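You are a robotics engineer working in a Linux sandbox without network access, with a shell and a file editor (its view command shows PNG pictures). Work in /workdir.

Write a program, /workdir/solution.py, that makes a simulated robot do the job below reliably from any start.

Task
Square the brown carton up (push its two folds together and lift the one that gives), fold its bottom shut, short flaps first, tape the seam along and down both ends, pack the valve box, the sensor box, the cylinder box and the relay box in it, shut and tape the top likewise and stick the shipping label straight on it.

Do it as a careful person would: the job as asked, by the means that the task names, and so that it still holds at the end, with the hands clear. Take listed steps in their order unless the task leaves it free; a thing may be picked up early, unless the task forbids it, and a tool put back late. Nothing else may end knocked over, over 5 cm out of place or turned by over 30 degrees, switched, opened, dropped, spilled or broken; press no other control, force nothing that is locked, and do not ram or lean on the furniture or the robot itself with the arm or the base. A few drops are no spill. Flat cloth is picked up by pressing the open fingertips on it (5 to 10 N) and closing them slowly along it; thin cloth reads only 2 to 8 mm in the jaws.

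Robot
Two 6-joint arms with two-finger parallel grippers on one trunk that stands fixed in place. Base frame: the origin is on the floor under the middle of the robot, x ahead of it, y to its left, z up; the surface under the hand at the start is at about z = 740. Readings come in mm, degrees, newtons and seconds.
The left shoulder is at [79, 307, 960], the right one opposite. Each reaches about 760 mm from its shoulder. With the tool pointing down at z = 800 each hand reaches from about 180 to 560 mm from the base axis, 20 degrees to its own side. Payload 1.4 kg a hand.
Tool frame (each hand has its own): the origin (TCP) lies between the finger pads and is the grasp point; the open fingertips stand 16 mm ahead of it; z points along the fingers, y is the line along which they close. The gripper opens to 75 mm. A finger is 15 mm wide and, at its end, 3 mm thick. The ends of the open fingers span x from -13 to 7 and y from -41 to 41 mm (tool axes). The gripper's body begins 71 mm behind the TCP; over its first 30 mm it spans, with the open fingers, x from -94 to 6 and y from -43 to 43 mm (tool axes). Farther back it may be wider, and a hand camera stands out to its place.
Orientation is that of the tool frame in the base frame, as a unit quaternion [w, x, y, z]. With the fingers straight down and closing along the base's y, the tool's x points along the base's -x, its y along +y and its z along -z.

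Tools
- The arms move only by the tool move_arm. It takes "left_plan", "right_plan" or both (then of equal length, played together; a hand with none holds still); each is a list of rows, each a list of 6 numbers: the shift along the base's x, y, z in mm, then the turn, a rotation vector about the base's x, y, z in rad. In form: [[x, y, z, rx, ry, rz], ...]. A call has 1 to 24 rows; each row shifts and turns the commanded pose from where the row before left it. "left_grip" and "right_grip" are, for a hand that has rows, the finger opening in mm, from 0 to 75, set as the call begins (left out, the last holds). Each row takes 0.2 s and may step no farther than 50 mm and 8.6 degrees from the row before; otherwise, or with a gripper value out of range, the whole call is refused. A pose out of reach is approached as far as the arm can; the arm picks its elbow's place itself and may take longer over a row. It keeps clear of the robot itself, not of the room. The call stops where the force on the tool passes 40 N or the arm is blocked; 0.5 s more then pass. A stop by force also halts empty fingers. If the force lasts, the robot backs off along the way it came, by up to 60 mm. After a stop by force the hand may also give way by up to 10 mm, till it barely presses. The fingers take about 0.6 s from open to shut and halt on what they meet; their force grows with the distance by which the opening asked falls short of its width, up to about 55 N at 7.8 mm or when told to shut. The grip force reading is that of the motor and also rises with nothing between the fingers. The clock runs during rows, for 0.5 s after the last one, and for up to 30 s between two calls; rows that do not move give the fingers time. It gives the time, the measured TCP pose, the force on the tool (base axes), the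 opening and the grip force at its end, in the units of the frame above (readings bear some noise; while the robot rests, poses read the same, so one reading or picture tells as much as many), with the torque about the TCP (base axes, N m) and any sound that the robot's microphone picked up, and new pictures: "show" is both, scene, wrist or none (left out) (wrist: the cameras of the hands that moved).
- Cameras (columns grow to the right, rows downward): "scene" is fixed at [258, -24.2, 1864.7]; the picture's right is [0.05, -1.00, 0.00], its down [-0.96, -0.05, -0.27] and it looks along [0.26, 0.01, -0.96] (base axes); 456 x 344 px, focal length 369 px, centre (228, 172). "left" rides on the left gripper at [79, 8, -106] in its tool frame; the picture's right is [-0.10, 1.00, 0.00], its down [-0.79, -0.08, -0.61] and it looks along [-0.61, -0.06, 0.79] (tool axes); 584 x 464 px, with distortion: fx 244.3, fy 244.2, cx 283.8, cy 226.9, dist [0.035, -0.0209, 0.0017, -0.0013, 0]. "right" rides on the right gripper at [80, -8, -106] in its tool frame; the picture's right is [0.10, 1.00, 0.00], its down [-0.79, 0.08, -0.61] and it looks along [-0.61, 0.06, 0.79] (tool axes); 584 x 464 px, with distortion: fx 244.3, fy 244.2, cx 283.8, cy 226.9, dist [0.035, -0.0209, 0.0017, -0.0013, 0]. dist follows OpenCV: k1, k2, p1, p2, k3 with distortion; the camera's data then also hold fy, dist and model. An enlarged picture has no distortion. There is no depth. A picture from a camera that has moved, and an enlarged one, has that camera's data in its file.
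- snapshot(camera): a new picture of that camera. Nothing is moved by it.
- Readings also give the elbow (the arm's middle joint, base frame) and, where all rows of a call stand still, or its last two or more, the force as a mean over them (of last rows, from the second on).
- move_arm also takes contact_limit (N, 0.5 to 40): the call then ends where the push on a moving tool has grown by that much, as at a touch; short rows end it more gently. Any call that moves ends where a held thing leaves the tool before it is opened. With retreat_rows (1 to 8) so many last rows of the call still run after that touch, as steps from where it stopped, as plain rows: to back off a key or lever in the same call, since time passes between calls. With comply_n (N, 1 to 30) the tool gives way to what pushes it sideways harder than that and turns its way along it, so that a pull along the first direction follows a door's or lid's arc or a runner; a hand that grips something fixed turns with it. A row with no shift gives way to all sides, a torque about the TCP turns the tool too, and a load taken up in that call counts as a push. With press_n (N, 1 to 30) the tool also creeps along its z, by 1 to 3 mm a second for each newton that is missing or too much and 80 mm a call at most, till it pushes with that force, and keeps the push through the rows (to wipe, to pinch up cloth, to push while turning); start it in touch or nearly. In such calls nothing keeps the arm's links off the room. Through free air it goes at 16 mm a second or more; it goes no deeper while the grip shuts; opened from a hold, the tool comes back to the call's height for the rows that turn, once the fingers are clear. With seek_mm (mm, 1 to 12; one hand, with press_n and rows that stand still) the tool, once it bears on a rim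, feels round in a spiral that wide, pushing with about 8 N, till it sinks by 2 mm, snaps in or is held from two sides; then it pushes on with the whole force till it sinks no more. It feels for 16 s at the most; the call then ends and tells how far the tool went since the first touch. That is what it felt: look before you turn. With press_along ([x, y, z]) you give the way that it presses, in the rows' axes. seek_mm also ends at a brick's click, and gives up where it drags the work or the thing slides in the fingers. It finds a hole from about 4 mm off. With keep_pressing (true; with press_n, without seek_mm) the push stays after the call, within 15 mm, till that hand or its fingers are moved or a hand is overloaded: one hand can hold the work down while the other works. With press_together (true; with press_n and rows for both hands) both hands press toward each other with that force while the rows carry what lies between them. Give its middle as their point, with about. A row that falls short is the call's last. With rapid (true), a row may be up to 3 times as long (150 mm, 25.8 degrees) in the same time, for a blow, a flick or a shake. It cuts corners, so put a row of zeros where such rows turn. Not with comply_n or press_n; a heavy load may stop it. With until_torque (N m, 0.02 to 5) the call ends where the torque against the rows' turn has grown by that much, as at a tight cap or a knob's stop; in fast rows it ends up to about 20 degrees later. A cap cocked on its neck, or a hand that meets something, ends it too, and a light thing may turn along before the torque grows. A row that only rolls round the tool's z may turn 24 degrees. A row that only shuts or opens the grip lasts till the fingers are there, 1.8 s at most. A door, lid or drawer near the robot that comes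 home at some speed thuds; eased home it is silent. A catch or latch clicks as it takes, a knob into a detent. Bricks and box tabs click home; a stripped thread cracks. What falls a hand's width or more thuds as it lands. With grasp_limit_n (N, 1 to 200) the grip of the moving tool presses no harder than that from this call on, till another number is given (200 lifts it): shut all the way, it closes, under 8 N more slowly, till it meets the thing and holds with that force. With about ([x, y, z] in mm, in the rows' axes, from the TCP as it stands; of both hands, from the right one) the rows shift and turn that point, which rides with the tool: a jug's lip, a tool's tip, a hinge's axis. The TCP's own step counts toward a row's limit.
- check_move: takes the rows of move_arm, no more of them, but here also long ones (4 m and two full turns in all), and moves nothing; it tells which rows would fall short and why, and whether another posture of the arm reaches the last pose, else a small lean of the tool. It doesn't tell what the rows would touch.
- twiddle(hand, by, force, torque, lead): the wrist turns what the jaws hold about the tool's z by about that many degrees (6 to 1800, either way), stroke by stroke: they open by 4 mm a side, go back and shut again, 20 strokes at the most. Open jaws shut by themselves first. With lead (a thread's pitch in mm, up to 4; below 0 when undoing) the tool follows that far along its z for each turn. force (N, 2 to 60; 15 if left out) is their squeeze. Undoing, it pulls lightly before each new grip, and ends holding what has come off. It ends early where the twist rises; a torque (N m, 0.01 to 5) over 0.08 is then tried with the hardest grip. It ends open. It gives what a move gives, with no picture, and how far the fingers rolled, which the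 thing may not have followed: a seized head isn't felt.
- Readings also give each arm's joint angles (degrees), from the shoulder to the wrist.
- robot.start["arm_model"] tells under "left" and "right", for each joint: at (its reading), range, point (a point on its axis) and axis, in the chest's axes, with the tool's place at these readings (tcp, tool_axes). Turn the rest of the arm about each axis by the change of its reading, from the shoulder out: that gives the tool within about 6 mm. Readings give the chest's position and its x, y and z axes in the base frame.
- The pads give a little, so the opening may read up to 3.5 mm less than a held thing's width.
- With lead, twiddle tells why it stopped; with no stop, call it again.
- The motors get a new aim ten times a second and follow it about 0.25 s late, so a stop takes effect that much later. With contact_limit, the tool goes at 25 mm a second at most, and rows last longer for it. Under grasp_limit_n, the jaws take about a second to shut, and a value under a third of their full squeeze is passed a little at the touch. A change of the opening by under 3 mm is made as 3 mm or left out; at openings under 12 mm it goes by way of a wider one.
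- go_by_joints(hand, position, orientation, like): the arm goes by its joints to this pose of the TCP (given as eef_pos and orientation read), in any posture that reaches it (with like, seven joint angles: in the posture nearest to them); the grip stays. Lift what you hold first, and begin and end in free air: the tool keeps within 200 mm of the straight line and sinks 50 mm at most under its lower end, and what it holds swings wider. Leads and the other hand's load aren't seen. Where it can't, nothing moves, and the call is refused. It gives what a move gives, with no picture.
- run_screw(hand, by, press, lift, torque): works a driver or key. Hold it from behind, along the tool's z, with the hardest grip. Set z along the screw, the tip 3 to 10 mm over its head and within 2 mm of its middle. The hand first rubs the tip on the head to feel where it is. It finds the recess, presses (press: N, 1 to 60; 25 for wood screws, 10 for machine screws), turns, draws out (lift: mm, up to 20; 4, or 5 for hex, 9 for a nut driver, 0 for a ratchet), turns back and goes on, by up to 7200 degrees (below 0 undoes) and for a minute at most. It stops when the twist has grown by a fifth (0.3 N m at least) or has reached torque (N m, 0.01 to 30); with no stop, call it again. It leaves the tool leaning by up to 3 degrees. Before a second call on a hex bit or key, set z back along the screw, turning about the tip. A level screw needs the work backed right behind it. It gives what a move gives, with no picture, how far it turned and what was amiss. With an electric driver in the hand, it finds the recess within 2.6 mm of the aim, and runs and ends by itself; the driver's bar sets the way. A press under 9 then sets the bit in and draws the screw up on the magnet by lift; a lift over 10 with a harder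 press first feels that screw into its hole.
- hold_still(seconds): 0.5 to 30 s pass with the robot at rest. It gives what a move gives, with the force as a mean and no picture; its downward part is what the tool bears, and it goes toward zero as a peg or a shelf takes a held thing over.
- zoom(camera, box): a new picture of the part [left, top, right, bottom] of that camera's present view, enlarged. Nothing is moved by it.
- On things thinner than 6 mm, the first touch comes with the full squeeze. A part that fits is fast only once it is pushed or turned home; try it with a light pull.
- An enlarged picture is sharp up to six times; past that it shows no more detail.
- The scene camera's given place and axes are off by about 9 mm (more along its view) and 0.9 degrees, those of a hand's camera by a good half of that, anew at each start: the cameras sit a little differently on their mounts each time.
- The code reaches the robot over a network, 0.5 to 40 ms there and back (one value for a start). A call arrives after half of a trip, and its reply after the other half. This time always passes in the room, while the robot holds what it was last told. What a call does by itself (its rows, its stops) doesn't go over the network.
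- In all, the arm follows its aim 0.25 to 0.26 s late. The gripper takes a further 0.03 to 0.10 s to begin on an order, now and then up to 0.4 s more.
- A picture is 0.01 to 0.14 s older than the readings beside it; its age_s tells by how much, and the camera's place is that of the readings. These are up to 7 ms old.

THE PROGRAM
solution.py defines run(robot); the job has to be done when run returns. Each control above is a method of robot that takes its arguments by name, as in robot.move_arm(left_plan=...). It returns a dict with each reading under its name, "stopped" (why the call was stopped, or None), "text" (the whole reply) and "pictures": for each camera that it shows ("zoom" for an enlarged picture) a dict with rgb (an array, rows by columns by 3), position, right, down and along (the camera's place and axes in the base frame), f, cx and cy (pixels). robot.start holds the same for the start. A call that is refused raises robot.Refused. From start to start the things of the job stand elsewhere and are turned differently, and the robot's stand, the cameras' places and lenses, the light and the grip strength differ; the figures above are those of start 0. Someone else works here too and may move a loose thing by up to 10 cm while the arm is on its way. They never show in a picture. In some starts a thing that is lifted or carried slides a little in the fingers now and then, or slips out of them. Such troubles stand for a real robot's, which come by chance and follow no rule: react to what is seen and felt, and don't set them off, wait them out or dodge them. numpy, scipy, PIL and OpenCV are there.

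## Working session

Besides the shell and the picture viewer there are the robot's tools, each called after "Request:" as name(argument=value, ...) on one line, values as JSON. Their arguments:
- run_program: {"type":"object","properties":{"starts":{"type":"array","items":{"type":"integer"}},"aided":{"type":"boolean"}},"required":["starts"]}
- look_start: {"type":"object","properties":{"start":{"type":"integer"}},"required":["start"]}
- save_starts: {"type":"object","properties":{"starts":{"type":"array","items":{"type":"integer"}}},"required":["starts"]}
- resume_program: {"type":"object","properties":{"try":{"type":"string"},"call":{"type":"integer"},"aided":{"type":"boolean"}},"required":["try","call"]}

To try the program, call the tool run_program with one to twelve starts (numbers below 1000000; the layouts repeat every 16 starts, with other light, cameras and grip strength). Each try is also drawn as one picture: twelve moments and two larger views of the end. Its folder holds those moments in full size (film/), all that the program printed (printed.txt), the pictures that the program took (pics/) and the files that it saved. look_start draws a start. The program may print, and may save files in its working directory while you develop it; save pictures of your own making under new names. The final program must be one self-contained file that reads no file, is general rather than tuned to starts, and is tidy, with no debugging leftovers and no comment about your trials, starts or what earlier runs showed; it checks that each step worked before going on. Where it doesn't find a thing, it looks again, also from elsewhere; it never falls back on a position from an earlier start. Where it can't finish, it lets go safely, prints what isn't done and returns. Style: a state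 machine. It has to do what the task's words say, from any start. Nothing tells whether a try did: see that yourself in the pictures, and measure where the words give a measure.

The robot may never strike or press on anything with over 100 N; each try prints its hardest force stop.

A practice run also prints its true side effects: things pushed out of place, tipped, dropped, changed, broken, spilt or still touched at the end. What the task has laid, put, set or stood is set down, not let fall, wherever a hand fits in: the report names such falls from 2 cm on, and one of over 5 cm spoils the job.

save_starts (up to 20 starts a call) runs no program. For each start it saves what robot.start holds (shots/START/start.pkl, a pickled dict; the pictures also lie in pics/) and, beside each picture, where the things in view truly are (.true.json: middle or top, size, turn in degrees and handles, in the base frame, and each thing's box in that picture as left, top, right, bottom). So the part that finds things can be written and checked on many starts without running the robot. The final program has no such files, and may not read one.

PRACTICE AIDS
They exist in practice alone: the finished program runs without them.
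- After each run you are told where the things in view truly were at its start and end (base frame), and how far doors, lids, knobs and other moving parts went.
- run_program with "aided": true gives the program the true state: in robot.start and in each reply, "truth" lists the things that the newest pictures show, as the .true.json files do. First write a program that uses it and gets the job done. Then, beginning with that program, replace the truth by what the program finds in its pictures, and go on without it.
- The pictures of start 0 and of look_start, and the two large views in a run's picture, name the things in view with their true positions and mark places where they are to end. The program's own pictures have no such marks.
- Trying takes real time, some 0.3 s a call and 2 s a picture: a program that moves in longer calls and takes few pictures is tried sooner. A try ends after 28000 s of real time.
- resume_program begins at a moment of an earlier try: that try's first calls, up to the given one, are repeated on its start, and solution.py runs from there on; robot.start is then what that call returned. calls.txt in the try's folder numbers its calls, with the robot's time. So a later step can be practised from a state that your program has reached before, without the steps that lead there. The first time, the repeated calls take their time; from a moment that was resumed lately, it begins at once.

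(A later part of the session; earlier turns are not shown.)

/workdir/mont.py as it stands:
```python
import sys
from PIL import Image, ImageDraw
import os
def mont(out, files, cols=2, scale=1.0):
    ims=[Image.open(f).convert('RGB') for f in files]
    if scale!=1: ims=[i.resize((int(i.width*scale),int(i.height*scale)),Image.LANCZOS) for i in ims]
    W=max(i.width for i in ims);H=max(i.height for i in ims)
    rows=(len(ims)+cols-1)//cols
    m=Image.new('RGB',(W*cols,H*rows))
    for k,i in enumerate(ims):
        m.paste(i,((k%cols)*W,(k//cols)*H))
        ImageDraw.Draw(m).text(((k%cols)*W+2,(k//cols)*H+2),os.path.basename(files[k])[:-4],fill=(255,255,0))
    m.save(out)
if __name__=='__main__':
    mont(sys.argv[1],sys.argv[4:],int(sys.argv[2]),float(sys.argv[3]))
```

View /workdir/v/a.png

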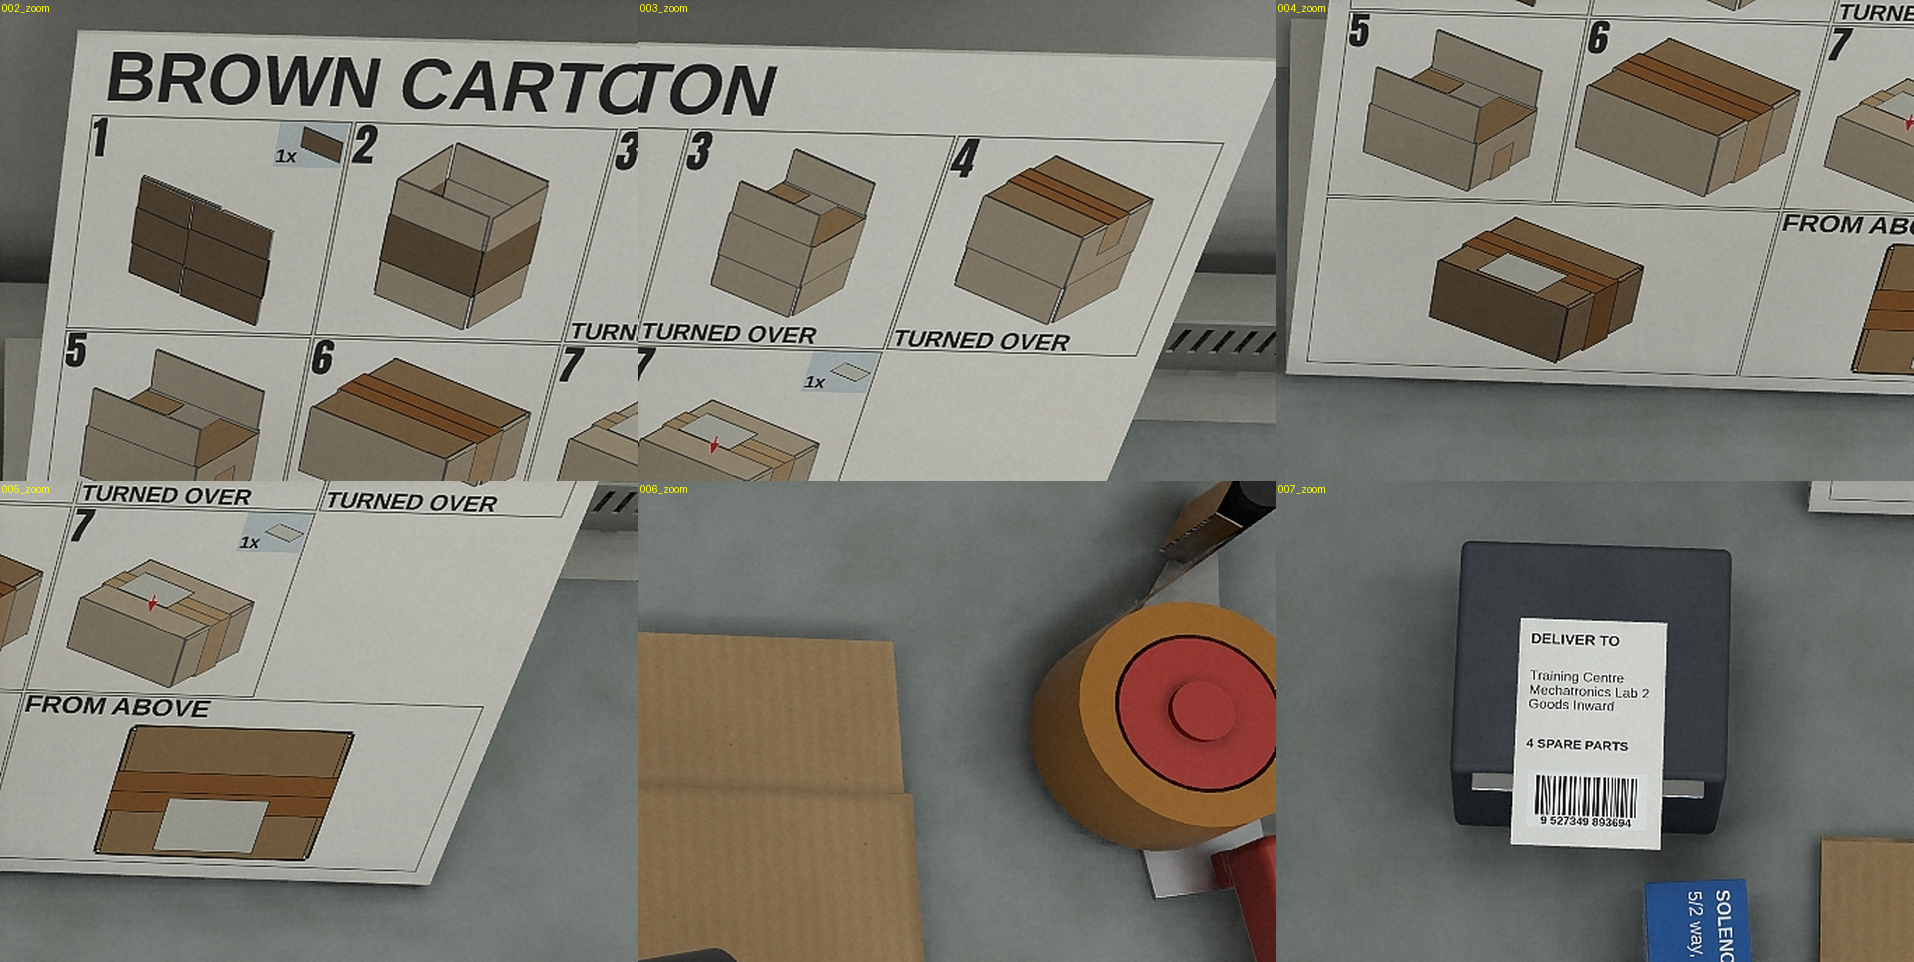

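```bash
cd /workdir; cat > lay.py <<'E'
import json,pickle,numpy as np
for i in range(16):
    T={}
    for c in ('scene','left','right'):
        for t in json.load(open(f'shots/{i}/pics/000_{c}.true.json'))['things']: T[t['name']]=t
    d=pickle.load(open(f'shots/{i}/start.pkl','rb'))
    print(i,'chest',d['chest position'],'L',d['left_eef_pos'],'R',d['right_eef_pos'],'cam',d['pictures']['scene']['position'],d['pictures']['scene']['f'], d['arm_model']['left']['point'][0])
    s='   '
    for n in ['brown carton','brown carton back wall','red tape gun','shipping label','valve box','sensor box','cylinder box','relay box']:
        if n in T: s+=f"{n.split()[-2 if 'box' in n else -1]}:{[int(x) for x in T[n]['centre']]},{T[n].get('yaw','')} "
    print(s)
    print('   ',[ (n,T[n].get('size')) for n in T if 'flap' not in n and 'wall' not in n] if i in(1,5) else '')
E
python3 lay.py
```

```text
0 chest [-0.1, -0.1, 960.1] L [294.7, 410.7, 1000.9] R [322.1, -229.0, 955.8] cam [ 258.   -24.2 1864.7] 369.2 [60.0, 300.0, -40.9]
   carton:[520, -255, 742],-90.0 wall:[520, -405, 751], label:[665, -40, 815],-90.0 valve:[570, -93, 758],-175.0 sensor:[627, 161, 754],123.0 cylinder:[505, 33, 756],67.0 relay:[389, 53, 757],-84.0 
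    
1 chest [0.0, -0.1, 959.9] L [281.6, 428.5, 979.9] R [347.2, -261.5, 981.6] cam [ 348.5 -231.4 1874.6] 438.1 [60.0, 300.0, -40.9]
   carton:[520, -205, 742],-90.0 wall:[520, -355, 751], label:[665, 10, 815],-90.0 valve:[457, 202, 758],-145.0 sensor:[409, 15, 754],-85.0 cylinder:[610, 170, 756],90.0 relay:[574, -47, 757],66.0 
    [('brown carton', [220.0, 101.0, 4.0]), ('valve box', [85.0, 45.0, 36.0]), ('brown carton inside', [208.0, 138.0]), ('sensor box', [80.0, 36.0, 28.0]), ('cylinder box', [125.0, 34.0, 32.0]), ('relay box', [50.0, 40.0, 34.0]), ('shipping label', [64.0, 104.0, 0.0])]
2 chest [-0.0, -0.0, 960.1] L [275.0, 443.8, 956.2] R [357.6, -167.6, 956.0] cam [ 357.4 -208.6 1879.7] 372.8 [60.0, 300.0, -40.9]
   carton:[520, -205, 742],-90.0 wall:[520, -355, 751], label:[665, 10, 815],-90.0 valve:[633, 165, 758],-150.0 sensor:[423, 197, 754],-33.0 cylinder:[495, 81, 756],106.0 relay:[550, 277, 757],53.0 
    
3 chest [-0.0, 0.0, 959.9] L [280.7, 180.6, 1011.7] R [320.5, -95.8, 957.0] cam [ 189.6  -19.2 1831.5] 390.2 [60.0, 300.0, -40.9]
   carton:[312, -94, 742],-59.0 wall:[388, -223, 751], label:[566, 118, 815],-93.0 valve:[440, 136, 758],-11.0 sensor:[572, 311, 754],60.0 cylinder:[297, 167, 756],171.0 relay:[479, 249, 757],60.0 
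    
4 chest [0.2, -0.1, 960.0] L [298.4, 402.9, 954.3] R [310.3, -243.9, 1023.9] cam [ 200.2 -360.  1849.4] 413.8 [60.0, 300.0, -40.9]
   carton:[497, -312, 742],-100.0 wall:[470, -460, 751], label:[535, -37, 815],-102.0 valve:[637, 125, 758],-9.0 sensor:[434, -104, 754],175.0 cylinder:[419, 43, 756],44.0 relay:[402, 166, 757],-60.0 
    
5 chest [0.2, 0.2, 960.1] L [359.9, 163.1, 956.4] R [324.2, -76.4, 956.7] cam [ 238.8 -316.4 1786.2] 364.4 [60.0, 300.0, -40.9]
   carton:[420, -105, 742],-90.0 wall:[420, -255, 751], label:[565, 110, 815],-90.0 valve:[462, 112, 758],30.0 sensor:[295, 196, 754],174.0 cylinder:[303, 260, 756],0.0 relay:[389, 335, 757],-121.0 
    [('brown carton', [220.0, 101.0, 4.0]), ('valve box', [85.0, 45.0, 36.0]), ('brown carton inside', [208.0, 138.0]), ('sensor box', [80.0, 36.0, 28.0]), ('cylinder box', [125.0, 34.0, 32.0]), ('relay box', [50.0, 40.0, 34.0]), ('shipping label', [64.0, 104.0, 0.0]), ('label feeder', [120.0, 118.0, 75.0])]
6 chest [0.1, 0.0, 960.1] L [308.7, 369.1, 953.0] R [287.1, -306.8, 954.8] cam [ 184.7 -200.5 1890.1] 348.7 [60.0, 300.0, -40.9]
   carton:[420, -305, 742],-90.0 wall:[420, -455, 751], label:[565, -90, 815],-90.0 valve:[594, 38, 758],-134.0 sensor:[478, -114, 754],33.0 cylinder:[332, 37, 756],-138.0 relay:[344, -75, 757],-103.0 
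    
7 chest [0.1, 0.1, 960.2] L [293.4, 409.3, 954.6] R [339.8, -294.4, 955.6] cam [ 429.1 -765.9 1722. ] 429.7 [60.0, 300.0, -40.9]
   carton:[547, -290, 742],-105.0 wall:[507, -434, 751], label:[740, -58, 815],-75.0 valve:[527, 158, 758],-95.0 sensor:[637, -102, 754],167.0 cylinder:[498, 29, 756],55.0 relay:[664, 148, 757],91.0 
    
8 chest [-0.0, 0.1, 960.1] L [286.7, 429.3, 953.9] R [368.0, -203.5, 955.6] cam [ 293.9  201.8 1845.5] 367.6 [60.0, 300.0, -40.9]
   carton:[520, -205, 742],-90.0 wall:[520, -355, 751], label:[665, 10, 815],-90.0 valve:[675, 183, 758],-8.0 sensor:[573, -12, 754],-66.0 cylinder:[459, 126, 756],84.0 relay:[384, -9, 757],-151.0 
    
9 chest [-0.0, -0.2, 960.0] L [314.5, 110.0, 978.4] R [323.2, -226.8, 955.5] cam [ -44.5 -138.4 2101.1] 472.6 [60.0, 300.0, -40.9]
   carton:[477, -153, 742],-82.0 wall:[498, -302, 751], label:[624, 10, 815],-102.0 valve:[434, 100, 758],-24.0 sensor:[338, -15, 754],172.0 cylinder:[312, 83, 756],41.0 relay:[551, 118, 757],-96.0 
    
10 chest [-0.3, 0.3, 959.9] L [287.8, 422.2, 983.0] R [320.9, -229.7, 1004.7] cam [ 359.2  144.6 1899.4] 374.6 [60.0, 300.0, -40.9]
   carton:[560, -212, 742],-106.0 wall:[518, -356, 751], label:[712, -17, 815],-110.0 valve:[432, 139, 758],-137.0 sensor:[579, 6, 754],105.0 cylinder:[382, -46, 756],-121.0 relay:[477, 41, 757],133.0 
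    
11 chest [-0.0, -0.0, 959.9] L [338.4, 209.2, 955.0] R [308.5, -127.2, 956.3] cam [ 119.4  -44.8 1753.1] 446.4 [60.0, 300.0, -40.9]
   carton:[431, -118, 742],-95.0 wall:[417, -267, 751], label:[450, 108, 815],-115.0 valve:[247, -40, 758],-88.0 sensor:[334, 163, 754],-155.0 cylinder:[325, 285, 756],-54.0 relay:[586, 253, 757],-60.0 
    
12 chest [0.1, -0.1, 959.9] L [273.4, 32.4, 956.8] R [329.4, -217.5, 955.5] cam [  -60.4 -1267.2  1991.8] 472.6 [60.0, 300.0, -40.9]
   wall:[502, -405, 751], label:[497, -13, 815],-59.0 valve:[367, -83, 758],2.0 sensor:[655, 177, 754],-132.0 cylinder:[367, 45, 756],129.0 relay:[461, 177, 757],39.0 
    
13 chest [-0.1, 0.0, 960.1] L [276.5, 446.3, 1012.7] R [355.7, -171.1, 956.1] cam [ 309.1  128.  1845.4] 326.4 [60.0, 300.0, -40.9]
   carton:[471, -189, 742],-73.0 wall:[514, -333, 751], label:[682, 13, 815],-89.0 valve:[549, 4, 758],-11.0 sensor:[665, 247, 754],-51.0 cylinder:[437, 79, 756],7.0 relay:[439, 222, 757],-39.0 
    
14 chest [-0.1, 0.0, 960.2] L [280.4, 439.7, 953.9] R [299.1, -149.5, 1001.4] cam [ 292.5 -324.7 1838.4] 385.2 [60.0, 300.0, -40.9]
   carton:[470, -205, 742],-90.0 wall:[470, -355, 751], label:[615, 10, 815],-90.0 valve:[669, 112, 758],172.0 sensor:[483, 261, 754],2.0 cylinder:[391, 44, 756],-81.0 relay:[518, 183, 757],-68.0 
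    
15 chest [0.1, -0.1, 960.0] L [278.3, 439.3, 954.6] R [361.4, -166.1, 956.1] cam [  31.4  110.3 2150.5] 472.6 [60.0, 300.0, -40.9]
   carton:[446, -217, 742],-82.0 wall:[468, -365, 751], label:[605, 66, 815],-87.0 valve:[375, 65, 758],145.0 sensor:[361, 217, 754],71.0 cylinder:[480, 123, 756],-97.0 relay:[654, 272, 757],-132.0 
    
```

```bash
cd /workdir; cat > k0.py <<'E'
import pickle,numpy as np
from scipy.spatial.transform import Rotation as Ro
np.set_printoptions(precision=2,suppress=True,linewidth=200)
for s in (0,5,9):
  d=pickle.load(open(f'shots/{s}/start.pkl','rb'))
  for h in ('left','right'):
    m=d['arm_model'][h]
    P=np.array(m['point']);A=np.array(m['axis']);t=np.array(m['tcp']);R=np.array(m['tool_axes']).T
    q=d[h+'_orientation'];Rq=Ro.from_quat([*q[1:],q[0]]).as_matrix()
    if s==0: print(np.abs(Rq-R).max(),np.abs(Rq-R.T).max())
    tgt=[0,0,0,90,0,90,0]
    for j in range(7):
        if j==2: continue
        r=Ro.from_rotvec(A[j]/np.linalg.norm(A[j])*np.radians(tgt[j]-m['at'][j])).as_matrix()
        for k in range(j+1,7):
            P[k]=P[j]+r@(P[k]-P[j]);A[k]=r@A[k]
        t=P[j]+r@(t-P[j]);R=r@R
    print(s,h,P.round(1).tolist(),t)
    if s==0: print(A.round(3).tolist(),R.round(3).tolist())
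E
python3 k0.py; grep -v "^{'stopped" runs/002_start0/printed.txt | cut -c1-400
```

```text
0.0014115189522825831 0.02813035844806158
0 left [[60.0, 300.0, -40.9], [80.0, 300.0, 0.0], [80.0, 300.0, 0.0], [80.0, 300.0, 264.0], [325.0, 299.9, 324.0], [399.0, 300.0, 363.5], [434.3, 300.0, 324.0]] [565.37 299.98 280.05]
[[0.0, 0.0, -1.0], [0.0, 1.0, 0.0], [0.0, 0.0, 0.0], [0.0, 1.0, 0.0], [0.0, 1.0, 0.0], [-0.0, 0.0, 1.0], [-1.0, 0.0, -0.0]] [[0.0, 0.0, 1.0], [0.0, 1.0, -0.0], [-1.0, 0.0, 0.0]]
0.0005867509936754705 0.02058525110616704
0 right [[60.0, -300.0, -40.9], [80.0, -300.0, 0.0], [80.0, -300.0, 0.0], [80.0, -300.0, 264.0], [325.0, -300.0, 324.0], [399.0, -300.0, 363.5], [434.3, -300.0, 324.1]] [ 565.26 -300.06  279.98]
[[0.0, 0.0, 1.0], [0.0, 1.0, 0.0], [0.0, 0.0, 0.0], [0.0, 1.0, 0.0], [0.0, 1.0, 0.0], [-0.0, -0.0, -1.0], [1.0, 0.0, -0.0]] [[0.0, -0.0, 1.0], [0.0, 1.0, 0.0], [-1.0, 0.0, -0.0]]
5 left [[60.0, 300.0, -40.9], [80.0, 300.0, 0.0], [80.0, 300.0, 0.0], [80.0, 300.0, 264.0], [325.0, 300.0, 324.0], [399.0, 299.9, 363.5], [434.3, 299.9, 324.0]] [565.3  299.95 280.02]
5 right [[60.0, -300.0, -40.9], [80.0, -300.0, 0.0], [80.0, -300.0, 0.0], [80.0, -300.0, 264.0], [325.0, -300.0, 324.1], [399.0, -300.0, 363.6], [434.3, -300.1, 324.1]] [ 565.33 -300.01  280.11]
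9 left [[60.0, 300.0, -40.9], [80.0, 300.0, 0.0], [80.0, 300.0, 0.0], [80.0, 300.0, 264.0], [325.0, 299.9, 324.0], [399.0, 300.0, 363.4], [434.2, 300.0, 324.0]] [565.27 300.01 279.96]
9 right [[60.0, -300.0, -40.9], [80.0, -299.9, -0.0], [80.0, -299.9, -0.0], [80.0, -300.0, 264.0], [325.0, -300.0, 324.0], [399.0, -300.0, 363.5], [434.3, -300.0, 324.0]] [ 565.36 -299.97  280.04]
['Refused', 'start']
{'position': array([ 258. ,  -24.2, 1864.7]), 'right': array([ 0.0516, -0.9987,  0.    ]), 'down': array([-0.9629, -0.0498, -0.2653]), 'along': array([ 0.2649,  0.0137, -0.9642]), 'f': 905.1, 'cx': -103.0, 'cy': 421.7, 'age_s': 0.114, 'rgb': (344, 456, 3)}
time: 2.4
left_eef_pos: [294.8, 410.6, 1000.9]
left_orientation: [-0.007, -0.001, 1.0, 0.008]
left_wrist_force: [-0.4, -0.1, 0.1]
left_ft_torque: [-0.02, -0.01, -0.02]
left_opening: 74.9
left_finger_force: 0.1
left_joint angles: [-21.0, 6.5, 0.0, 93.1, 80.8, 91.2, -20.9]
left_elbow: [107.0, 318.0, 1222.0]
right_eef_pos: [360.4, -523.0, 996.8]
right_orientation: [0.011, 0.003, 1.0, -0.004]
right_wrist_force: [-1.2, 1.4, -0.6]
right_ft_torque: [-0.11, 0.01, -0.07]
right_opening: 74.9
right_finger_force: 0.0
right_joint angles: [-33.0, 31.5, 0.0, 60.2, 86.9, 89.8, -32.7]
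right_elbow: [192.1, -386.2, 1185.0]
right hand out of reach, approached as far as the arm can: row 9 (row 9: joint 4 at its end (1 is at the shoulder); short by 25.0 mm and 0.0 degrees)
right joints allow a turn about the tool's z of: [10.0, -80.0]
chest position: [-0.1, -0.1, 960.1]
chest axes: [[1.0, 0.0, 0.0], [0.0, 1.0, 0.0], [0.0, 0.0, 1.0]]
```

```bash
cd /workdir; cat > kin.py <<'E'
import numpy as np
from scipy.spatial.transform import Rotation

SIDE = {"left": 1.0, "right": -1.0}
UP = np.array([0.0, 0.0, 1.0])
Q_LOW = np.radians([-148, -88, 2, -88, 2, -118])
Q_HIGH = np.radians([173, 118, 175, 88, 178, 118])
UPPER, FORE, FORE_BEND, WRIST = 264.0, np.hypot(245, 60), np.arctan2(60, 245), 74.0
TCP_OFFSET = np.array([44.0, 0.0, 166.3])
TOOL_AT_ZERO = np.array([[0.0, 0, 1], [0, 1, 0], [-1, 0, 0]])


def vec(*a):
    return np.array(a, float)


def unit(v):
    v = np.asarray(v, float)
    return v / np.linalg.norm(v)


def rot(axis, angle):
    return Rotation.from_rotvec(unit(axis) * angle).as_matrix()


def rx(a):
    c, s = np.cos(a), np.sin(a)
    return np.array([[1, 0, 0], [0, c, -s], [0, s, c]])


def ry(a):
    c, s = np.cos(a), np.sin(a)
    return np.array([[c, 0, s], [0, 1, 0], [-s, 0, c]])


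def rz(a):
    c, s = np.cos(a), np.sin(a)
    return np.array([[c, -s, 0], [s, c, 0], [0, 0, 1]])


def pose(p=(0, 0, 0), R=None):
    T = np.eye(4)
    T[:3, 3] = p
    if R is not None:
        T[:3, :3] = R
    return T


def inv(T):
    return pose(-T[:3, :3].T @ T[:3, 3], T[:3, :3].T)


def apply(T, p):
    return np.asarray(p, float) @ T[:3, :3].T + T[:3, 3]


def turn_between(A, B):
    return Rotation.from_matrix(B[:3, :3] @ A[:3, :3].T).as_rotvec()


def chain(hand, q):
    """Shoulder, elbow, two wrist points and the tool pose for six joint angles."""
    s = SIDE[hand]
    R = rz(-s * q[0])
    shoulder = vec(60, 300 * s, 960) + 20 * R[:, 0]
    R = R @ ry(q[1])
    elbow = shoulder + UPPER * R[:, 2]
    R = R @ ry(q[2] - np.pi / 2)
    wrist = elbow + R @ vec(245, 0, 60)
    R = R @ ry(q[3])
    cross = wrist + WRIST * R[:, 0]
    R = R @ rz(s * (q[4] - np.pi / 2)) @ rx(-s * q[5]) @ TOOL_AT_ZERO
    return shoulder, elbow, wrist, cross, pose(cross + R @ TCP_OFFSET, R)


def fk(hand, q):
    return chain(hand, q)[-1]


def ik(hand, T):
    """Joint angles for a tool pose and their distance (rad) from the nearest limit; below 0 is out of reach."""
    s = SIDE[hand]
    w = T[:3, 3] - T[:3, :3] @ TCP_OFFSET - vec(60, 300 * s, 960)
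    swing = np.arctan2(w[1], w[0])
    M = rz(-swing) @ T[:3, :3] @ TOOL_AT_ZERO.T
    pitch = np.arctan2(-M[2, 0], M[0, 0])
    if pitch < -np.pi / 2:
        pitch += 2 * np.pi
    yaw = np.arcsin(np.clip(M[1, 0], -1, 1))
    roll = np.arctan2(-M[1, 2], M[1, 1])
    r = np.hypot(w[0], w[1]) - 20 - WRIST * np.cos(pitch)
    z = w[2] + WRIST * np.sin(pitch)
    c = (r * r + z * z - UPPER ** 2 - FORE ** 2) / (2 * UPPER * FORE)
    bend = np.arccos(np.clip(c, -1, 1))
    lean = np.arctan2(r, z) - np.arctan2(FORE * np.sin(bend), UPPER + FORE * np.cos(bend))
    elbow = bend + FORE_BEND
    q = vec(-s * swing, lean, elbow, pitch - lean - elbow + np.pi / 2, np.pi / 2 + s * yaw, -s * roll)
    margin = min((q - Q_LOW).min(), (Q_HIGH - q).min(), 0.5 * (bend - 0.25) if c < 1 else 0.875 - c)
    return q, margin
E
cat > solution.py <<'E'
import sys; sys.path.insert(0,'/workdir')
import numpy as np, os
print(os.getcwd(), os.listdir('.'))
from kin import *
np.set_printoptions(precision=1,suppress=True,linewidth=200)
def meas(r,h):
    q=r[h+'_orientation']
    return pose(r[h+'_eef_pos'],Rotation.from_quat([*q[1:],q[0]]).as_matrix())
def run(robot):
    def show(r):
        T=meas(r,'right');q,m=ik('right',T)
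        print(r['time'],r['right_eef_pos'],r['right_orientation'],r['right_wrist_force'],r['right_joint angles'],np.degrees(q),r['stopped'])
    show(robot.start)
    for k in range(3):
        show(robot.move_arm(right_plan=[[30,0,0,0,0,0]]*5))
        show(robot.move_arm(right_plan=[[0,0,0,0,0,0]]*2))
        show(robot.move_arm(right_plan=[[-30,0,0,0,0,0]]*5))
        show(robot.move_arm(right_plan=[[0,0,0,0,0,0]]*2))
    for k in range(8):
        show(robot.move_arm(right_plan=[[0,0,-1,0,0,0]]))
    for k in range(8):
        show(robot.move_arm(right_plan=[[0,1,0,0,0,0]]))
E
```

```text
(no output)
```

Request:
run_program(starts=[5])

```text
start 5: the program ran to its end; ended at 26 s after 28 calls; force stops 0; side effects: none; picture: runs/003_start5/film.png
truly, at the start (base frame, mm): brown carton middle [420.0, -105.0, 742.0], turned -90.0 degrees; valve box middle [462.0, 112.0, 758.0], turned 30.0 degrees; brown carton inside top [375.0, -105.0, 818.0], turned -90.0 degrees; sensor box middle [295.0, 196.0, 754.0], turned 174.0 degrees; cylinder box middle [303.0, 260.0, 756.0], turned 0.0 degrees; relay box middle [389.0, 335.0, 757.0], turned -121.0 degrees; shipping label middle [565.0, 110.0, 815.0], turned -90.0 degrees; brown carton left bottom flap middle [335.0, -70.0, 748.0], turned to 0.0 degrees (shut 90.0, open 0.0); brown carton front bottom flap middle [331.0, -105.0, 742.0], turned to 0.0 degrees (shut 90.0, open 0.0); brown carton left wall middle [420.0, -70.0, 748.0], turned to 2.0 degrees (shut 90.0, open 0.0); brown carton back bottom flap middle [331.0, -255.0, 751.0], turned to 0.0 degrees (shut 90.0, open 0.0); brown carton left top flap middle [505.0, -70.0, 748.0], turned to 0.0 degrees (shut 90.0, open 0.0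); brown carton front top flap middle [509.0, -105.0, 742.0], turned to 0.0 degrees (shut 90.0, open 0.0); brown carton back wall middle [420.0, -255.0, 751.0], turned to 178.0 degrees (shut 90.0, open 0.0); label feeder middle [596.0, 110.0, 777.0], turned -90.0 degrees; brown carton back top flap middle [509.0, -255.0, 751.0], turned to 0.0 degrees (shut 90.0, open 0.0)
truly, at the end (base frame, mm): brown carton middle [420.0, -105.0, 742.0], turned -90.0 degrees; valve box middle [462.0, 112.0, 758.0], turned 30.0 degrees; brown carton inside top [375.0, -105.0, 818.0], turned -90.0 degrees; sensor box middle [295.0, 196.0, 754.0], turned 174.0 degrees; cylinder box middle [303.0, 260.0, 756.0], turned 0.0 degrees; relay box middle [389.0, 335.0, 757.0], turned -121.0 degrees; shipping label middle [565.0, 110.0, 815.0], turned -90.0 degrees; brown carton left bottom flap middle [335.0, -70.0, 748.0], turned to 0.0 degrees (shut 90.0, open 0.0); brown carton front bottom flap middle [331.0, -105.0, 742.0], turned to 0.0 degrees (shut 90.0, open 0.0); brown carton left wall middle [420.0, -70.0, 748.0], turned to 2.0 degrees (shut 90.0, open 0.0); brown carton back bottom flap middle [331.0, -255.0, 751.0], turned to 0.0 degrees (shut 90.0, open 0.0); label feeder middle [596.0, 110.0, 777.0], turned -90.0 degrees; brown carton back wall middle [420.0, -255.0, 751.0], turned to 178.0 degrees (shut 90.0, open 0.0); brown carton left top flap middle [505.0, -70.0, 748.0], turned to 0.0 degrees (shut 90.0, open 0.0); brown carton front top flap middle [509.0, -105.0, 742.0], turned to 0.0 degrees (shut 90.0, open 0.0); brown carton back top flap middle [509.0, -255.0, 751.0], turned to 0.0 degrees (shut 90.0, open 0.0)
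truly, parts that move: brown carton left bottom flap turns from 90 (shut) to 0 (open) degrees: 0 at the start, 0 to 0 on the way, 0 at the end; brown carton front bottom flap turns from 90 (shut) to 0 (open) degrees: 0 at the start, 0 to 0 on the way, 0 at the end; brown carton left wall turns from 90 (shut) to 0 (open) degrees: 2 at the start, 2 to 2 on the way, 2 at the end; brown carton back bottom flap turns from 90 (shut) to 0 (open) degrees: 0 at the start, 0 to 0 on the way, 0 at the end; brown carton left top flap turns from 90 (shut) to 0 (open) degrees: 0 at the start, 0 to 0 on the way, 0 at the end; brown carton front top flap turns from 90 (shut) to 0 (open) degrees: 0 at the start, 0 to 0 on the way, 0 at the end; brown carton back wall turns from 90 (shut) to 0 (open) degrees: 178 at the start, 178 to 178 on the way, 178 at the end; brown carton back top flap turns from 90 (shut) to 0 (open) degrees: 0 at the start, 0 to 0 on the way, 0 at the end
, 94.0, 71.7, 89.3, 40.5] [41.  14.4 94.  71.7 89.3 40.5] None
15.2 [268.4, -77.6, 953.7] [-0.004, -0.005, 1.0, 0.004] [4.3, 2.1, 2.2] [41.1, 14.4, 0.0, 94.3, 71.3, 89.3, 40.5] [41.1 14.4 94.4 71.3 89.4 40.5] None
15.9 [268.9, -77.3, 952.7] [-0.003, -0.005, 1.0, 0.005] [3.3, 2.5, 2.1] [41.1, 14.4, 0.0, 94.6, 71.0, 89.3, 40.5] [41.1 14.4 94.6 70.9 89.3 40.5] None
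16.6 [269.3, -76.9, 952.2] [-0.003, -0.005, 1.0, 0.006] [2.6, 0.5, 1.4] [41.1, 14.4, 0.0, 94.6, 70.7, 89.3, 40.5] [41.1 14.5 94.6 70.7 89.3 40.5] None
17.3 [269.7, -76.9, 952.2] [-0.003, -0.005, 1.0, 0.006] [1.6, 1.8, 1.5] [41.1, 14.4, 0.0, 94.6, 70.7, 89.3, 40.5] [41.  14.5 94.6 70.7 89.3 40.4] None
18.1 [269.4, -76.5, 950.7] [-0.002, -0.004, 1.0, 0.007] [7.0, 3.4, 2.9] [41.1, 14.4, 0.0, 95.0, 70.2, 89.3, 40.6] [41.1 14.4 95.  70.2 89.2 40.6] None
18.8 [268.9, -77.4, 949.3] [-0.003, -0.004, 1.0, 0.006] [0.5, 0.3, 1.2] [41.0, 14.4, 0.0, 95.3, 70.0, 89.3, 40.5] [41.  14.4 95.4 70.  89.3 40.6] None
19.5 [269.2, -77.3, 948.6] [-0.002, -0.004, 1.0, 0.006] [2.8, 0.5, 1.3] [41.1, 14.4, 0.0, 95.5, 69.8, 89.3, 40.5] [41.  14.4 95.6 69.8 89.3 40.6] None
20.2 [269.4, -77.0, 948.2] [-0.002, -0.004, 1.0, 0.007] [3.3, 1.7, 1.2] [41.1, 14.4, 0.0, 95.6, 69.6, 89.3, 40.6] [41.  14.4 95.6 69.6 89.2 40.6] None
20.9 [269.5, -76.8, 948.1] [-0.001, -0.004, 1.0, 0.007] [1.1, 1.8, 1.4] [41.1, 14.4, 0.0, 95.6, 69.6, 89.3, 40.6] [41.1 14.3 95.7 69.5 89.3 40.6] None
21.6 [269.3, -76.3, 948.2] [-0.002, -0.004, 1.0, 0.006] [-0.8, -2.4, -1.2] [41.2, 14.4, 0.0, 95.6, 69.7, 89.3, 40.7] [41.2 14.5 95.4 69.8 89.3 40.7] None
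22.4 [268.5, -75.4, 948.0] [-0.002, -0.004, 1.0, 0.007] [-0.1, -0.4, -0.9] [41.3, 14.4, 0.0, 95.6, 69.6, 89.3, 40.8] [41.3 14.5 95.6 69.6 89.2 40.9] None
23.1 [268.3, -75.3, 947.9] [-0.002, -0.004, 1.0, 0.007] [-2.1, -2.8, -2.1] [41.4, 14.5, 0.0, 95.6, 69.6, 89.3, 40.8] [41.4 14.4 95.6 69.6 89.2 40.9] None
23.8 [267.7, -74.5, 948.1] [-0.002, -0.005, 1.0, 0.007] [-1.3, -1.5, -0.8] [41.6, 14.4, 0.0, 95.6, 69.6, 89.3, 41.0] [41.5 14.5 95.5 69.6 89.2 41. ] None
24.5 [267.6, -73.7, 948.3] [-0.001, -0.005, 1.0, 0.007] [-2.0, -3.5, -2.0] [41.7, 14.5, 0.0, 95.4, 69.6, 89.3, 41.1] [41.7 14.5 95.4 69.6 89.3 41.1] None
25.2 [267.3, -73.2, 948.1] [-0.001, -0.005, 1.0, 0.007] [-3.4, -2.7, -0.7] [41.8, 14.5, 0.0, 95.4, 69.6, 89.3, 41.2] [41.8 14.5 95.5 69.6 89.3 41.2] None
26.0 [267.8, -71.7, 948.0] [-0.001, -0.005, 1.0, 0.008] [-1.0, -0.4, -0.7] [41.9, 14.7, 0.0, 95.2, 69.6, 89.3, 41.3] [41.9 14.7 95.2 69.5 89.2 41.3] None
```

```bash
cd /workdir; head -16 runs/003_start5/printed.txt
```

```text
/workdir/runs/003_start5 ['.link', 'solution.py', 'printed.txt', 'pics']
0.0 [324.2, -76.4, 956.7] [0.002, -0.003, 1.0, 0.008] [0.0, 0.4, 0.7] [35.7, 23.6, 0.0, 81.3, 74.4, 89.4, 35.4] [35.7 23.6 81.2 74.4 89.4 35.4] None
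1.4 [420.0, -74.5, 958.5] [0.01, 0.0, 1.0, 0.011] [-8.9, -4.4, -3.7] [29.0, 46.1, 0.0, 44.7, 87.6, 89.4, 29.0] [29.  46.  44.8 87.5 89.5 29. ] None
2.3 [420.2, -74.5, 958.6] [0.01, 0.0, 1.0, 0.011] [-7.3, -3.8, -3.0] [29.0, 46.1, 0.0, 44.7, 87.6, 89.4, 29.0] [29.  46.1 44.7 87.6 89.5 29. ] None
3.8 [269.5, -76.3, 953.5] [-0.004, -0.005, 1.0, 0.003] [7.7, 4.2, 2.6] [41.1, 14.8, 0.0, 93.9, 71.4, 89.3, 40.6] [41.2 14.8 93.9 71.4 89.4 40.6] None
4.7 [269.4, -76.4, 953.4] [-0.005, -0.005, 1.0, 0.003] [3.7, 3.0, 0.6] [41.1, 14.8, 0.0, 93.9, 71.4, 89.3, 40.5] [41.2 14.9 93.9 71.5 89.4 40.6] None
6.2 [418.9, -74.5, 960.0] [0.009, 0.0, 1.0, 0.011] [-12.9, -7.0, -4.5] [29.0, 46.0, 0.0, 44.6, 87.9, 89.4, 29.0] [29.  45.9 44.7 87.9 89.4 29. ] None
7.2 [419.3, -74.4, 960.1] [0.01, 0.0, 1.0, 0.011] [-8.3, -3.3, -2.3] [29.0, 45.9, 0.0, 44.6, 87.8, 89.4, 29.0] [29.  46.  44.6 87.8 89.5 29. ] None
8.7 [271.1, -76.6, 951.6] [-0.004, -0.005, 1.0, 0.004] [6.5, 4.9, 3.0] [40.9, 14.9, 0.0, 94.2, 70.9, 89.3, 40.3] [40.9 15.  94.1 71.  89.4 40.4] None
9.6 [270.8, -76.8, 951.4] [-0.005, -0.005, 1.0, 0.004] [3.6, 2.4, 0.6] [40.9, 14.9, 0.0, 94.2, 70.9, 89.3, 40.3] [40.9 15.  94.1 71.  89.3 40.3] None
11.1 [419.7, -76.2, 959.2] [0.009, 0.0, 1.0, 0.011] [-10.9, -5.8, -5.0] [28.8, 45.9, 0.0, 45.0, 87.7, 89.4, 28.8] [28.8 45.8 45.1 87.6 89.4 28.8] None
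12.0 [420.1, -76.2, 959.2] [0.01, 0.001, 1.0, 0.011] [-7.0, -3.2, -3.4] [28.8, 45.9, 0.0, 45.0, 87.6, 89.4, 28.8] [28.8 45.8 45.1 87.5 89.4 28.9] None
13.5 [268.7, -77.7, 955.4] [-0.004, -0.005, 1.0, 0.004] [5.3, 4.3, 1.7] [41.1, 14.4, 0.0, 94.0, 71.6, 89.3, 40.5] [41.1 14.4 94.  71.7 89.4 40.5] None
14.4 [268.5, -77.8, 955.3] [-0.005, -0.005, 1.0, 0.004] [4.1, 2.5, 2.0] [41.1, 14.4, 0.0, 94.0, 71.7, 89.3, 40.5] [41.  14.4 94.  71.7 89.3 40.5] None
15.2 [268.4, -77.6, 953.7] [-0.004, -0.005, 1.0, 0.004] [4.3, 2.1, 2.2] [41.1, 14.4, 0.0, 94.3, 71.3, 89.3, 40.5] [41.1 14.4 94.4 71.3 89.4 40.5] None
15.9 [268.9, -77.3, 952.7] [-0.003, -0.005, 1.0, 0.005] [3.3, 2.5, 2.1] [41.1, 14.4, 0.0, 94.6, 71.0, 89.3, 40.5] [41.1 14.4 94.6 70.9 89.3 40.5] None
```

```bash
cd /workdir; cat > mot.py <<'E'
from kin import *


def blend(A, B, t):
    return pose(A[:3, 3] + t * (B[:3, 3] - A[:3, 3]), Rotation.from_rotvec(t * turn_between(A, B)).as_matrix() @ A[:3, :3])


def steps_needed(A, B, mm, deg):
    return max(1, int(np.ceil(max(np.linalg.norm(B[:3, 3] - A[:3, 3]) / mm, np.degrees(np.linalg.norm(turn_between(A, B))) / deg) - 1e-6)))


def shifted(T, d):
    return pose(T[:3, 3] + d, T[:3, :3])


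def tool(p, z, x=None, y=None):
    """Tool pose at p with the fingers along z and its x (or y) as near as can be to the one given."""
    z = unit(z)
    if x is None:
        x = np.cross(y, z)
    x = unit(x - z * np.dot(x, z))
    return pose(p, np.column_stack([x, np.cross(z, x), z]))


class Arms:
    def __init__(self, robot):
        self.robot = robot
        self.now, self.force, self.gap, self.q, self.torque = {}, {}, {}, {}, {}
        self.read(robot.start if "left_eef_pos" in robot.start else robot.hold_still(seconds=0.5))
        self.aim = {h: self.now[h].copy() for h in SIDE}

    def read(self, reply):
        self.reply = reply
        for h in SIDE:
            w, x, y, z = reply[h + "_orientation"]
            self.now[h] = pose(reply[h + "_eef_pos"], Rotation.from_quat([x, y, z, w]).as_matrix())
            self.force[h] = vec(*reply[h + "_wrist_force"])
            self.torque[h] = vec(*reply[h + "_ft_torque"])
            self.gap[h] = reply[h + "_opening"]
            self.q[h] = np.radians(np.delete(reply[h + "_joint angles"], 2))

    def play(self, paths, grip=None, **options):
        """Plays lists of tool poses, one row each. Gives False where a call was stopped."""
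        n = max(len(p) for p in paths.values())
        paths = {h: list(p) + [p[-1]] * (n - len(p)) for h, p in paths.items()}
        for first in range(0, n, 24):
            call = dict(options)
            for h, path in paths.items():
                rows = []
                for T in path[first:first + 24]:
                    rows.append([float(v) for v in (*(T[:3, 3] - self.aim[h][:3, 3]), *turn_between(self.aim[h], T))])
                    self.aim[h] = T
                call[h + "_plan"] = rows
                if grip and h in grip and first == 0:
                    call[h + "_grip"] = float(grip[h])
            self.read(self.robot.move_arm(**call))
            stopped = self.reply["stopped"]
            for h in paths:
                if stopped or h + " hand out of reach" in self.reply["text"]:
                    self.aim[h] = self.now[h].copy()
            if stopped:
                return False
        return True

    def move(self, goals, mm=40, deg=8, grip=None, **options):
        """Straight moves through the given poses, both hands in step."""
        goals = {h: g if isinstance(g, list) else [g] for h, g in goals.items()}
        paths = {h: [] for h in goals}
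        last = {h: self.aim[h] for h in goals}
        for k in range(max(len(g) for g in goals.values())):
            nxt = {h: g[min(k, len(g) - 1)] for h, g in goals.items()}
            n = max(steps_needed(last[h], nxt[h], mm, deg) for h in goals)
            for h in goals:
                paths[h] += [blend(last[h], nxt[h], (i + 1) / n) for i in range(n)]
            last = nxt
        return self.play(paths, grip, **options)

    def joint_path(self, hand, T, start=None):
        A = self.aim[hand] if start is None else start
        qa, qb = ik(hand, A)[0], ik(hand, T)[0]
        n = steps_needed(A, T, 45, 8)
        while True:
            path = [fk(hand, qa + (qb - qa) * (i + 1) / n) for i in range(n)]
            if all(steps_needed(a, b, 48, 8.4) == 1 for a, b in zip([A] + path, path)) or n > 200:
                return path
            n += 1

    def swing(self, goals, grip=None, **options):
        return self.play({h: self.joint_path(h, T) for h, T in goals.items()}, grip, **options)

    def grip(self, hand, opening, **options):
        self.play({hand: [self.aim[hand]]}, {hand: opening}, **options)
        return self.gap[hand]
E
cat > dev.py <<'E'
import numpy as np, pickle, time, os
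from PIL import Image
from mot import *
np.set_printoptions(precision=1,suppress=True,linewidth=200)
_log=open('log.txt','a',buffering=1)
def log(*a): print(*a,file=_log)
class Spy:
    """wraps robot: counts calls, logs stops and sounds"""
    def __init__(s,robot):
        s.r=robot; s.start=robot.start; s.Refused=robot.Refused; s.n=0; s.truth={}
        s.take(robot.start)
    def take(s,r):
        for t in r.get('truth',[]) or []: s.truth[t['name']]=t
    def __getattr__(s,name):
        f=getattr(s.r,name)
        def g(**k):
            r=f(**k); s.n+=1; s.take(r)
            std=('time','left_','right_','chest','left joints allow','right joints allow')
            ex=[l for l in r['text'].split('\n') if not l.startswith(std) and 'times; it has' not in l and l.strip()]
            if ex: log(f'   [{s.n}] {name}:',' | '.join(ex))
            return r
        return g
def project(pic,P):
    d=np.asarray(P,float)-pic['position']
    z=d@pic['along']
    return np.stack([pic['cx']+pic['f']*(d@pic['right'])/z, pic['cy']+pic['f']*(d@pic['down'])/z],-1)
def zoom_at(robot,cam,P,size,camera='scene'):
    u,v=project(cam,P); H,W=cam['rgb'].shape[:2]
    w=min(W,size*cam['f']/((np.asarray(P)-cam['position'])@cam['along'])); h=w*H/W
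    u=np.clip(u,w/2,W-w/2); v=np.clip(v,h/2,H-h/2)
    return robot.zoom(camera=camera,box=[int(round(x)) for x in (u-w/2,v-h/2,u+w/2,v+h/2)])['pictures']['zoom']
def state(A,tag=''):
    log(f'[{A.robot.n}] {tag} t={A.reply["time"]}',*[f"{h[0].upper()} p{A.now[h][:3,3]} e{A.now[h][:3,3]-A.aim[h][:3,3]} F{A.force[h]} g{A.gap[h]}" for h in SIDE])
def carton_state(robot):
    T=robot.truth; c=T.get('brown carton',{})
    s=f"   carton {c.get('centre')} yaw {c.get('yaw')} tilt {c.get('tilt')} |"
    for n,t in sorted(T.items()):
        if 'now' in t: s+=' '+''.join(w[0] for w in n.split()[2:])+f"={t['now']:.0f}"
    log(s)
E
cat > solution.py <<'E'
import sys; sys.path.insert(0,'/workdir')
from dev import *
def run(robot):
    robot=Spy(robot); A=Arms(robot); cam=robot.start['pictures']['scene']
    G=vec(470,-500,770)
    zoom_at(robot,cam,G,400)
    log(robot.truth.get('red tape gun'))
    G=vec(*robot.truth['red tape gun']['centre'])
    def look(T,P,size):
        log(np.degrees(ik('right',T)[0]),ik('right',T)[1])
        A.swing({'right':T},show='wrist'); state(A)
        zoom_at(robot,A.reply['pictures']['right'],P,size,'right')
    look(tool(G+vec(60,0,130),vec(1,0,-1),x=vec(0,0,-1)),G+vec(60,0,0),250)
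    look(tool(G+vec(60,-60,110),vec(.3,0,-1),x=vec(0,1,0)),G+vec(100,0,0),200)
    look(tool(G+vec(60,90,100),vec(.3,0,-1),x=vec(0,1,0)),G+vec(100,0,0),200)
    look(tool(G+vec(30,-130,100),vec(.5,-.2,-1),x=vec(0,-1,0)),G+vec(100,0,0),200)
    look(tool(G+vec(-130,0,130),vec(0,0,-1),x=vec(-1,0,0)),G+vec(-30,0,0),300)
    A.swing({'right':tool(vec(450,-200,1100),vec(1,0,0),x=vec(0,1,0)),'left':tool(vec(450,100,1100),vec(1,0,0),x=vec(0,0,-1))})
    state(A)
    zoom_at(robot,cam,vec(370,-200,1100),350)
    zoom_at(robot,cam,vec(370,100,1100),350)
    robot.snapshot(camera='scene')
E
```

```text
(no output)
```

Request:
run_program(starts=[5], aided=true)

```text
start 5: the program crashed; ended at 0 s after 1 calls; force stops 0; side effects: none; picture: runs/004_start5/film.png
truly, at the start (base frame, mm): brown carton middle [420.0, -105.0, 742.0], turned -90.0 degrees; valve box middle [462.0, 112.0, 758.0], turned 30.0 degrees; brown carton inside top [375.0, -105.0, 818.0], turned -90.0 degrees; sensor box middle [295.0, 196.0, 754.0], turned 174.0 degrees; cylinder box middle [303.0, 260.0, 756.0], turned 0.0 degrees; relay box middle [389.0, 335.0, 757.0], turned -121.0 degrees; shipping label middle [565.0, 110.0, 815.0], turned -90.0 degrees; brown carton left bottom flap middle [335.0, -70.0, 748.0], turned to 0.0 degrees (shut 90.0, open 0.0); brown carton front bottom flap middle [331.0, -105.0, 742.0], turned to 0.0 degrees (shut 90.0, open 0.0); brown carton left wall middle [420.0, -70.0, 748.0], turned to 2.0 degrees (shut 90.0, open 0.0); brown carton back bottom flap middle [331.0, -255.0, 751.0], turned to 0.0 degrees (shut 90.0, open 0.0); brown carton left top flap middle [505.0, -70.0, 748.0], turned to 0.0 degrees (shut 90.0, open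 0.0); brown carton front top flap middle [509.0, -105.0, 742.0], turned to 0.0 degrees (shut 90.0, open 0.0); brown carton back wall middle [420.0, -255.0, 751.0], turned to 178.0 degrees (shut 90.0, open 0.0); label feeder middle [596.0, 110.0, 777.0], turned -90.0 degrees; brown carton back top flap middle [509.0, -255.0, 751.0], turned to 0.0 degrees (shut 90.0, open 0.0)
truly, at the end (base frame, mm): brown carton middle [420.0, -105.0, 742.0], turned -90.0 degrees; valve box middle [462.0, 112.0, 758.0], turned 30.0 degrees; brown carton inside top [375.0, -105.0, 818.0], turned -90.0 degrees; sensor box middle [295.0, 196.0, 754.0], turned 174.0 degrees; cylinder box middle [303.0, 260.0, 756.0], turned 0.0 degrees; relay box middle [389.0, 335.0, 757.0], turned -121.0 degrees; shipping label middle [565.0, 110.0, 815.0], turned -90.0 degrees; brown carton left bottom flap middle [335.0, -70.0, 748.0], turned to 0.0 degrees (shut 90.0, open 0.0); brown carton front bottom flap middle [331.0, -105.0, 742.0], turned to 0.0 degrees (shut 90.0, open 0.0); brown carton left wall middle [420.0, -70.0, 748.0], turned to 2.0 degrees (shut 90.0, open 0.0); brown carton back bottom flap middle [331.0, -255.0, 751.0], turned to 0.0 degrees (shut 90.0, open 0.0); brown carton left top flap middle [505.0, -70.0, 748.0], turned to 0.0 degrees (shut 90.0, open 0.0); brown carton front top flap middle [509.0, -105.0, 742.0], turned to 0.0 degrees (shut 90.0, open 0.0); brown carton back wall middle [420.0, -255.0, 751.0], turned to 178.0 degrees (shut 90.0, open 0.0); label feeder middle [596.0, 110.0, 777.0], turned -90.0 degrees; brown carton back top flap middle [509.0, -255.0, 751.0], turned to 0.0 degrees (shut 90.0, open 0.0)
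truly, parts that move: brown carton left bottom flap turns from 90 (shut) to 0 (open) degrees: 0 at the start, 0 to 0 on the way, 0 at the end; brown carton front bottom flap turns from 90 (shut) to 0 (open) degrees: 0 at the start, 0 to 0 on the way, 0 at the end; brown carton left wall turns from 90 (shut) to 0 (open) degrees: 2 at the start, 2 to 2 on the way, 2 at the end; brown carton back bottom flap turns from 90 (shut) to 0 (open) degrees: 0 at the start, 0 to 0 on the way, 0 at the end; brown carton left top flap turns from 90 (shut) to 0 (open) degrees: 0 at the start, 0 to 0 on the way, 0 at the end; brown carton front top flap turns from 90 (shut) to 0 (open) degrees: 0 at the start, 0 to 0 on the way, 0 at the end; brown carton back wall turns from 90 (shut) to 0 (open) degrees: 178 at the start, 178 to 178 on the way, 178 at the end; brown carton back top flap turns from 90 (shut) to 0 (open) degrees: 0 at the start, 0 to 0 on the way, 0 at the end
Traceback (most recent call last):
  File "solution.py", line 8, in run
    G=vec(*robot.truth['red tape gun']['centre'])
           ~~~~~~~~~~~^^^^^^^^^^^^^^^^
KeyError: 'red tape gun'
```

```bash
cd /workdir; d=$(ls -d runs/* | tail -1); cat $d/log.txt; ls $d/pics/*.png; python3 mont.py v/a.png 3 1.1 $(ls $d/pics/*zoom.png)  $(ls $d/pics/*scene.png | tail -1)
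```

```text
None
runs/004_start5/pics/000_left.png
runs/004_start5/pics/000_right.png
runs/004_start5/pics/000_scene.png
runs/004_start5/pics/001_zoom.png
```

View /workdir/v/a.png

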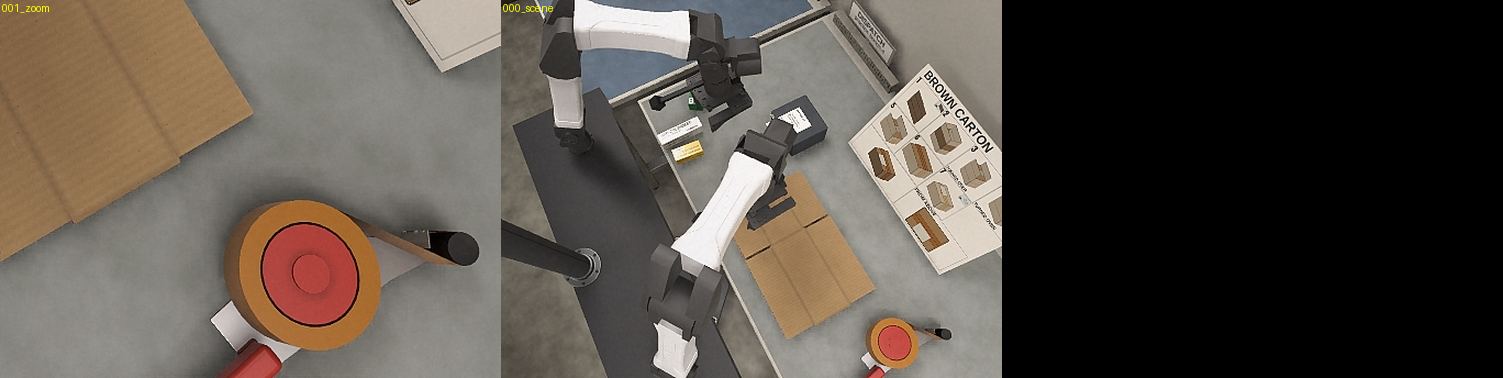

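```bash
cd /workdir; sed -i "/G=vec(\*robot.truth/d" solution.py
```

```text
(no output)
```

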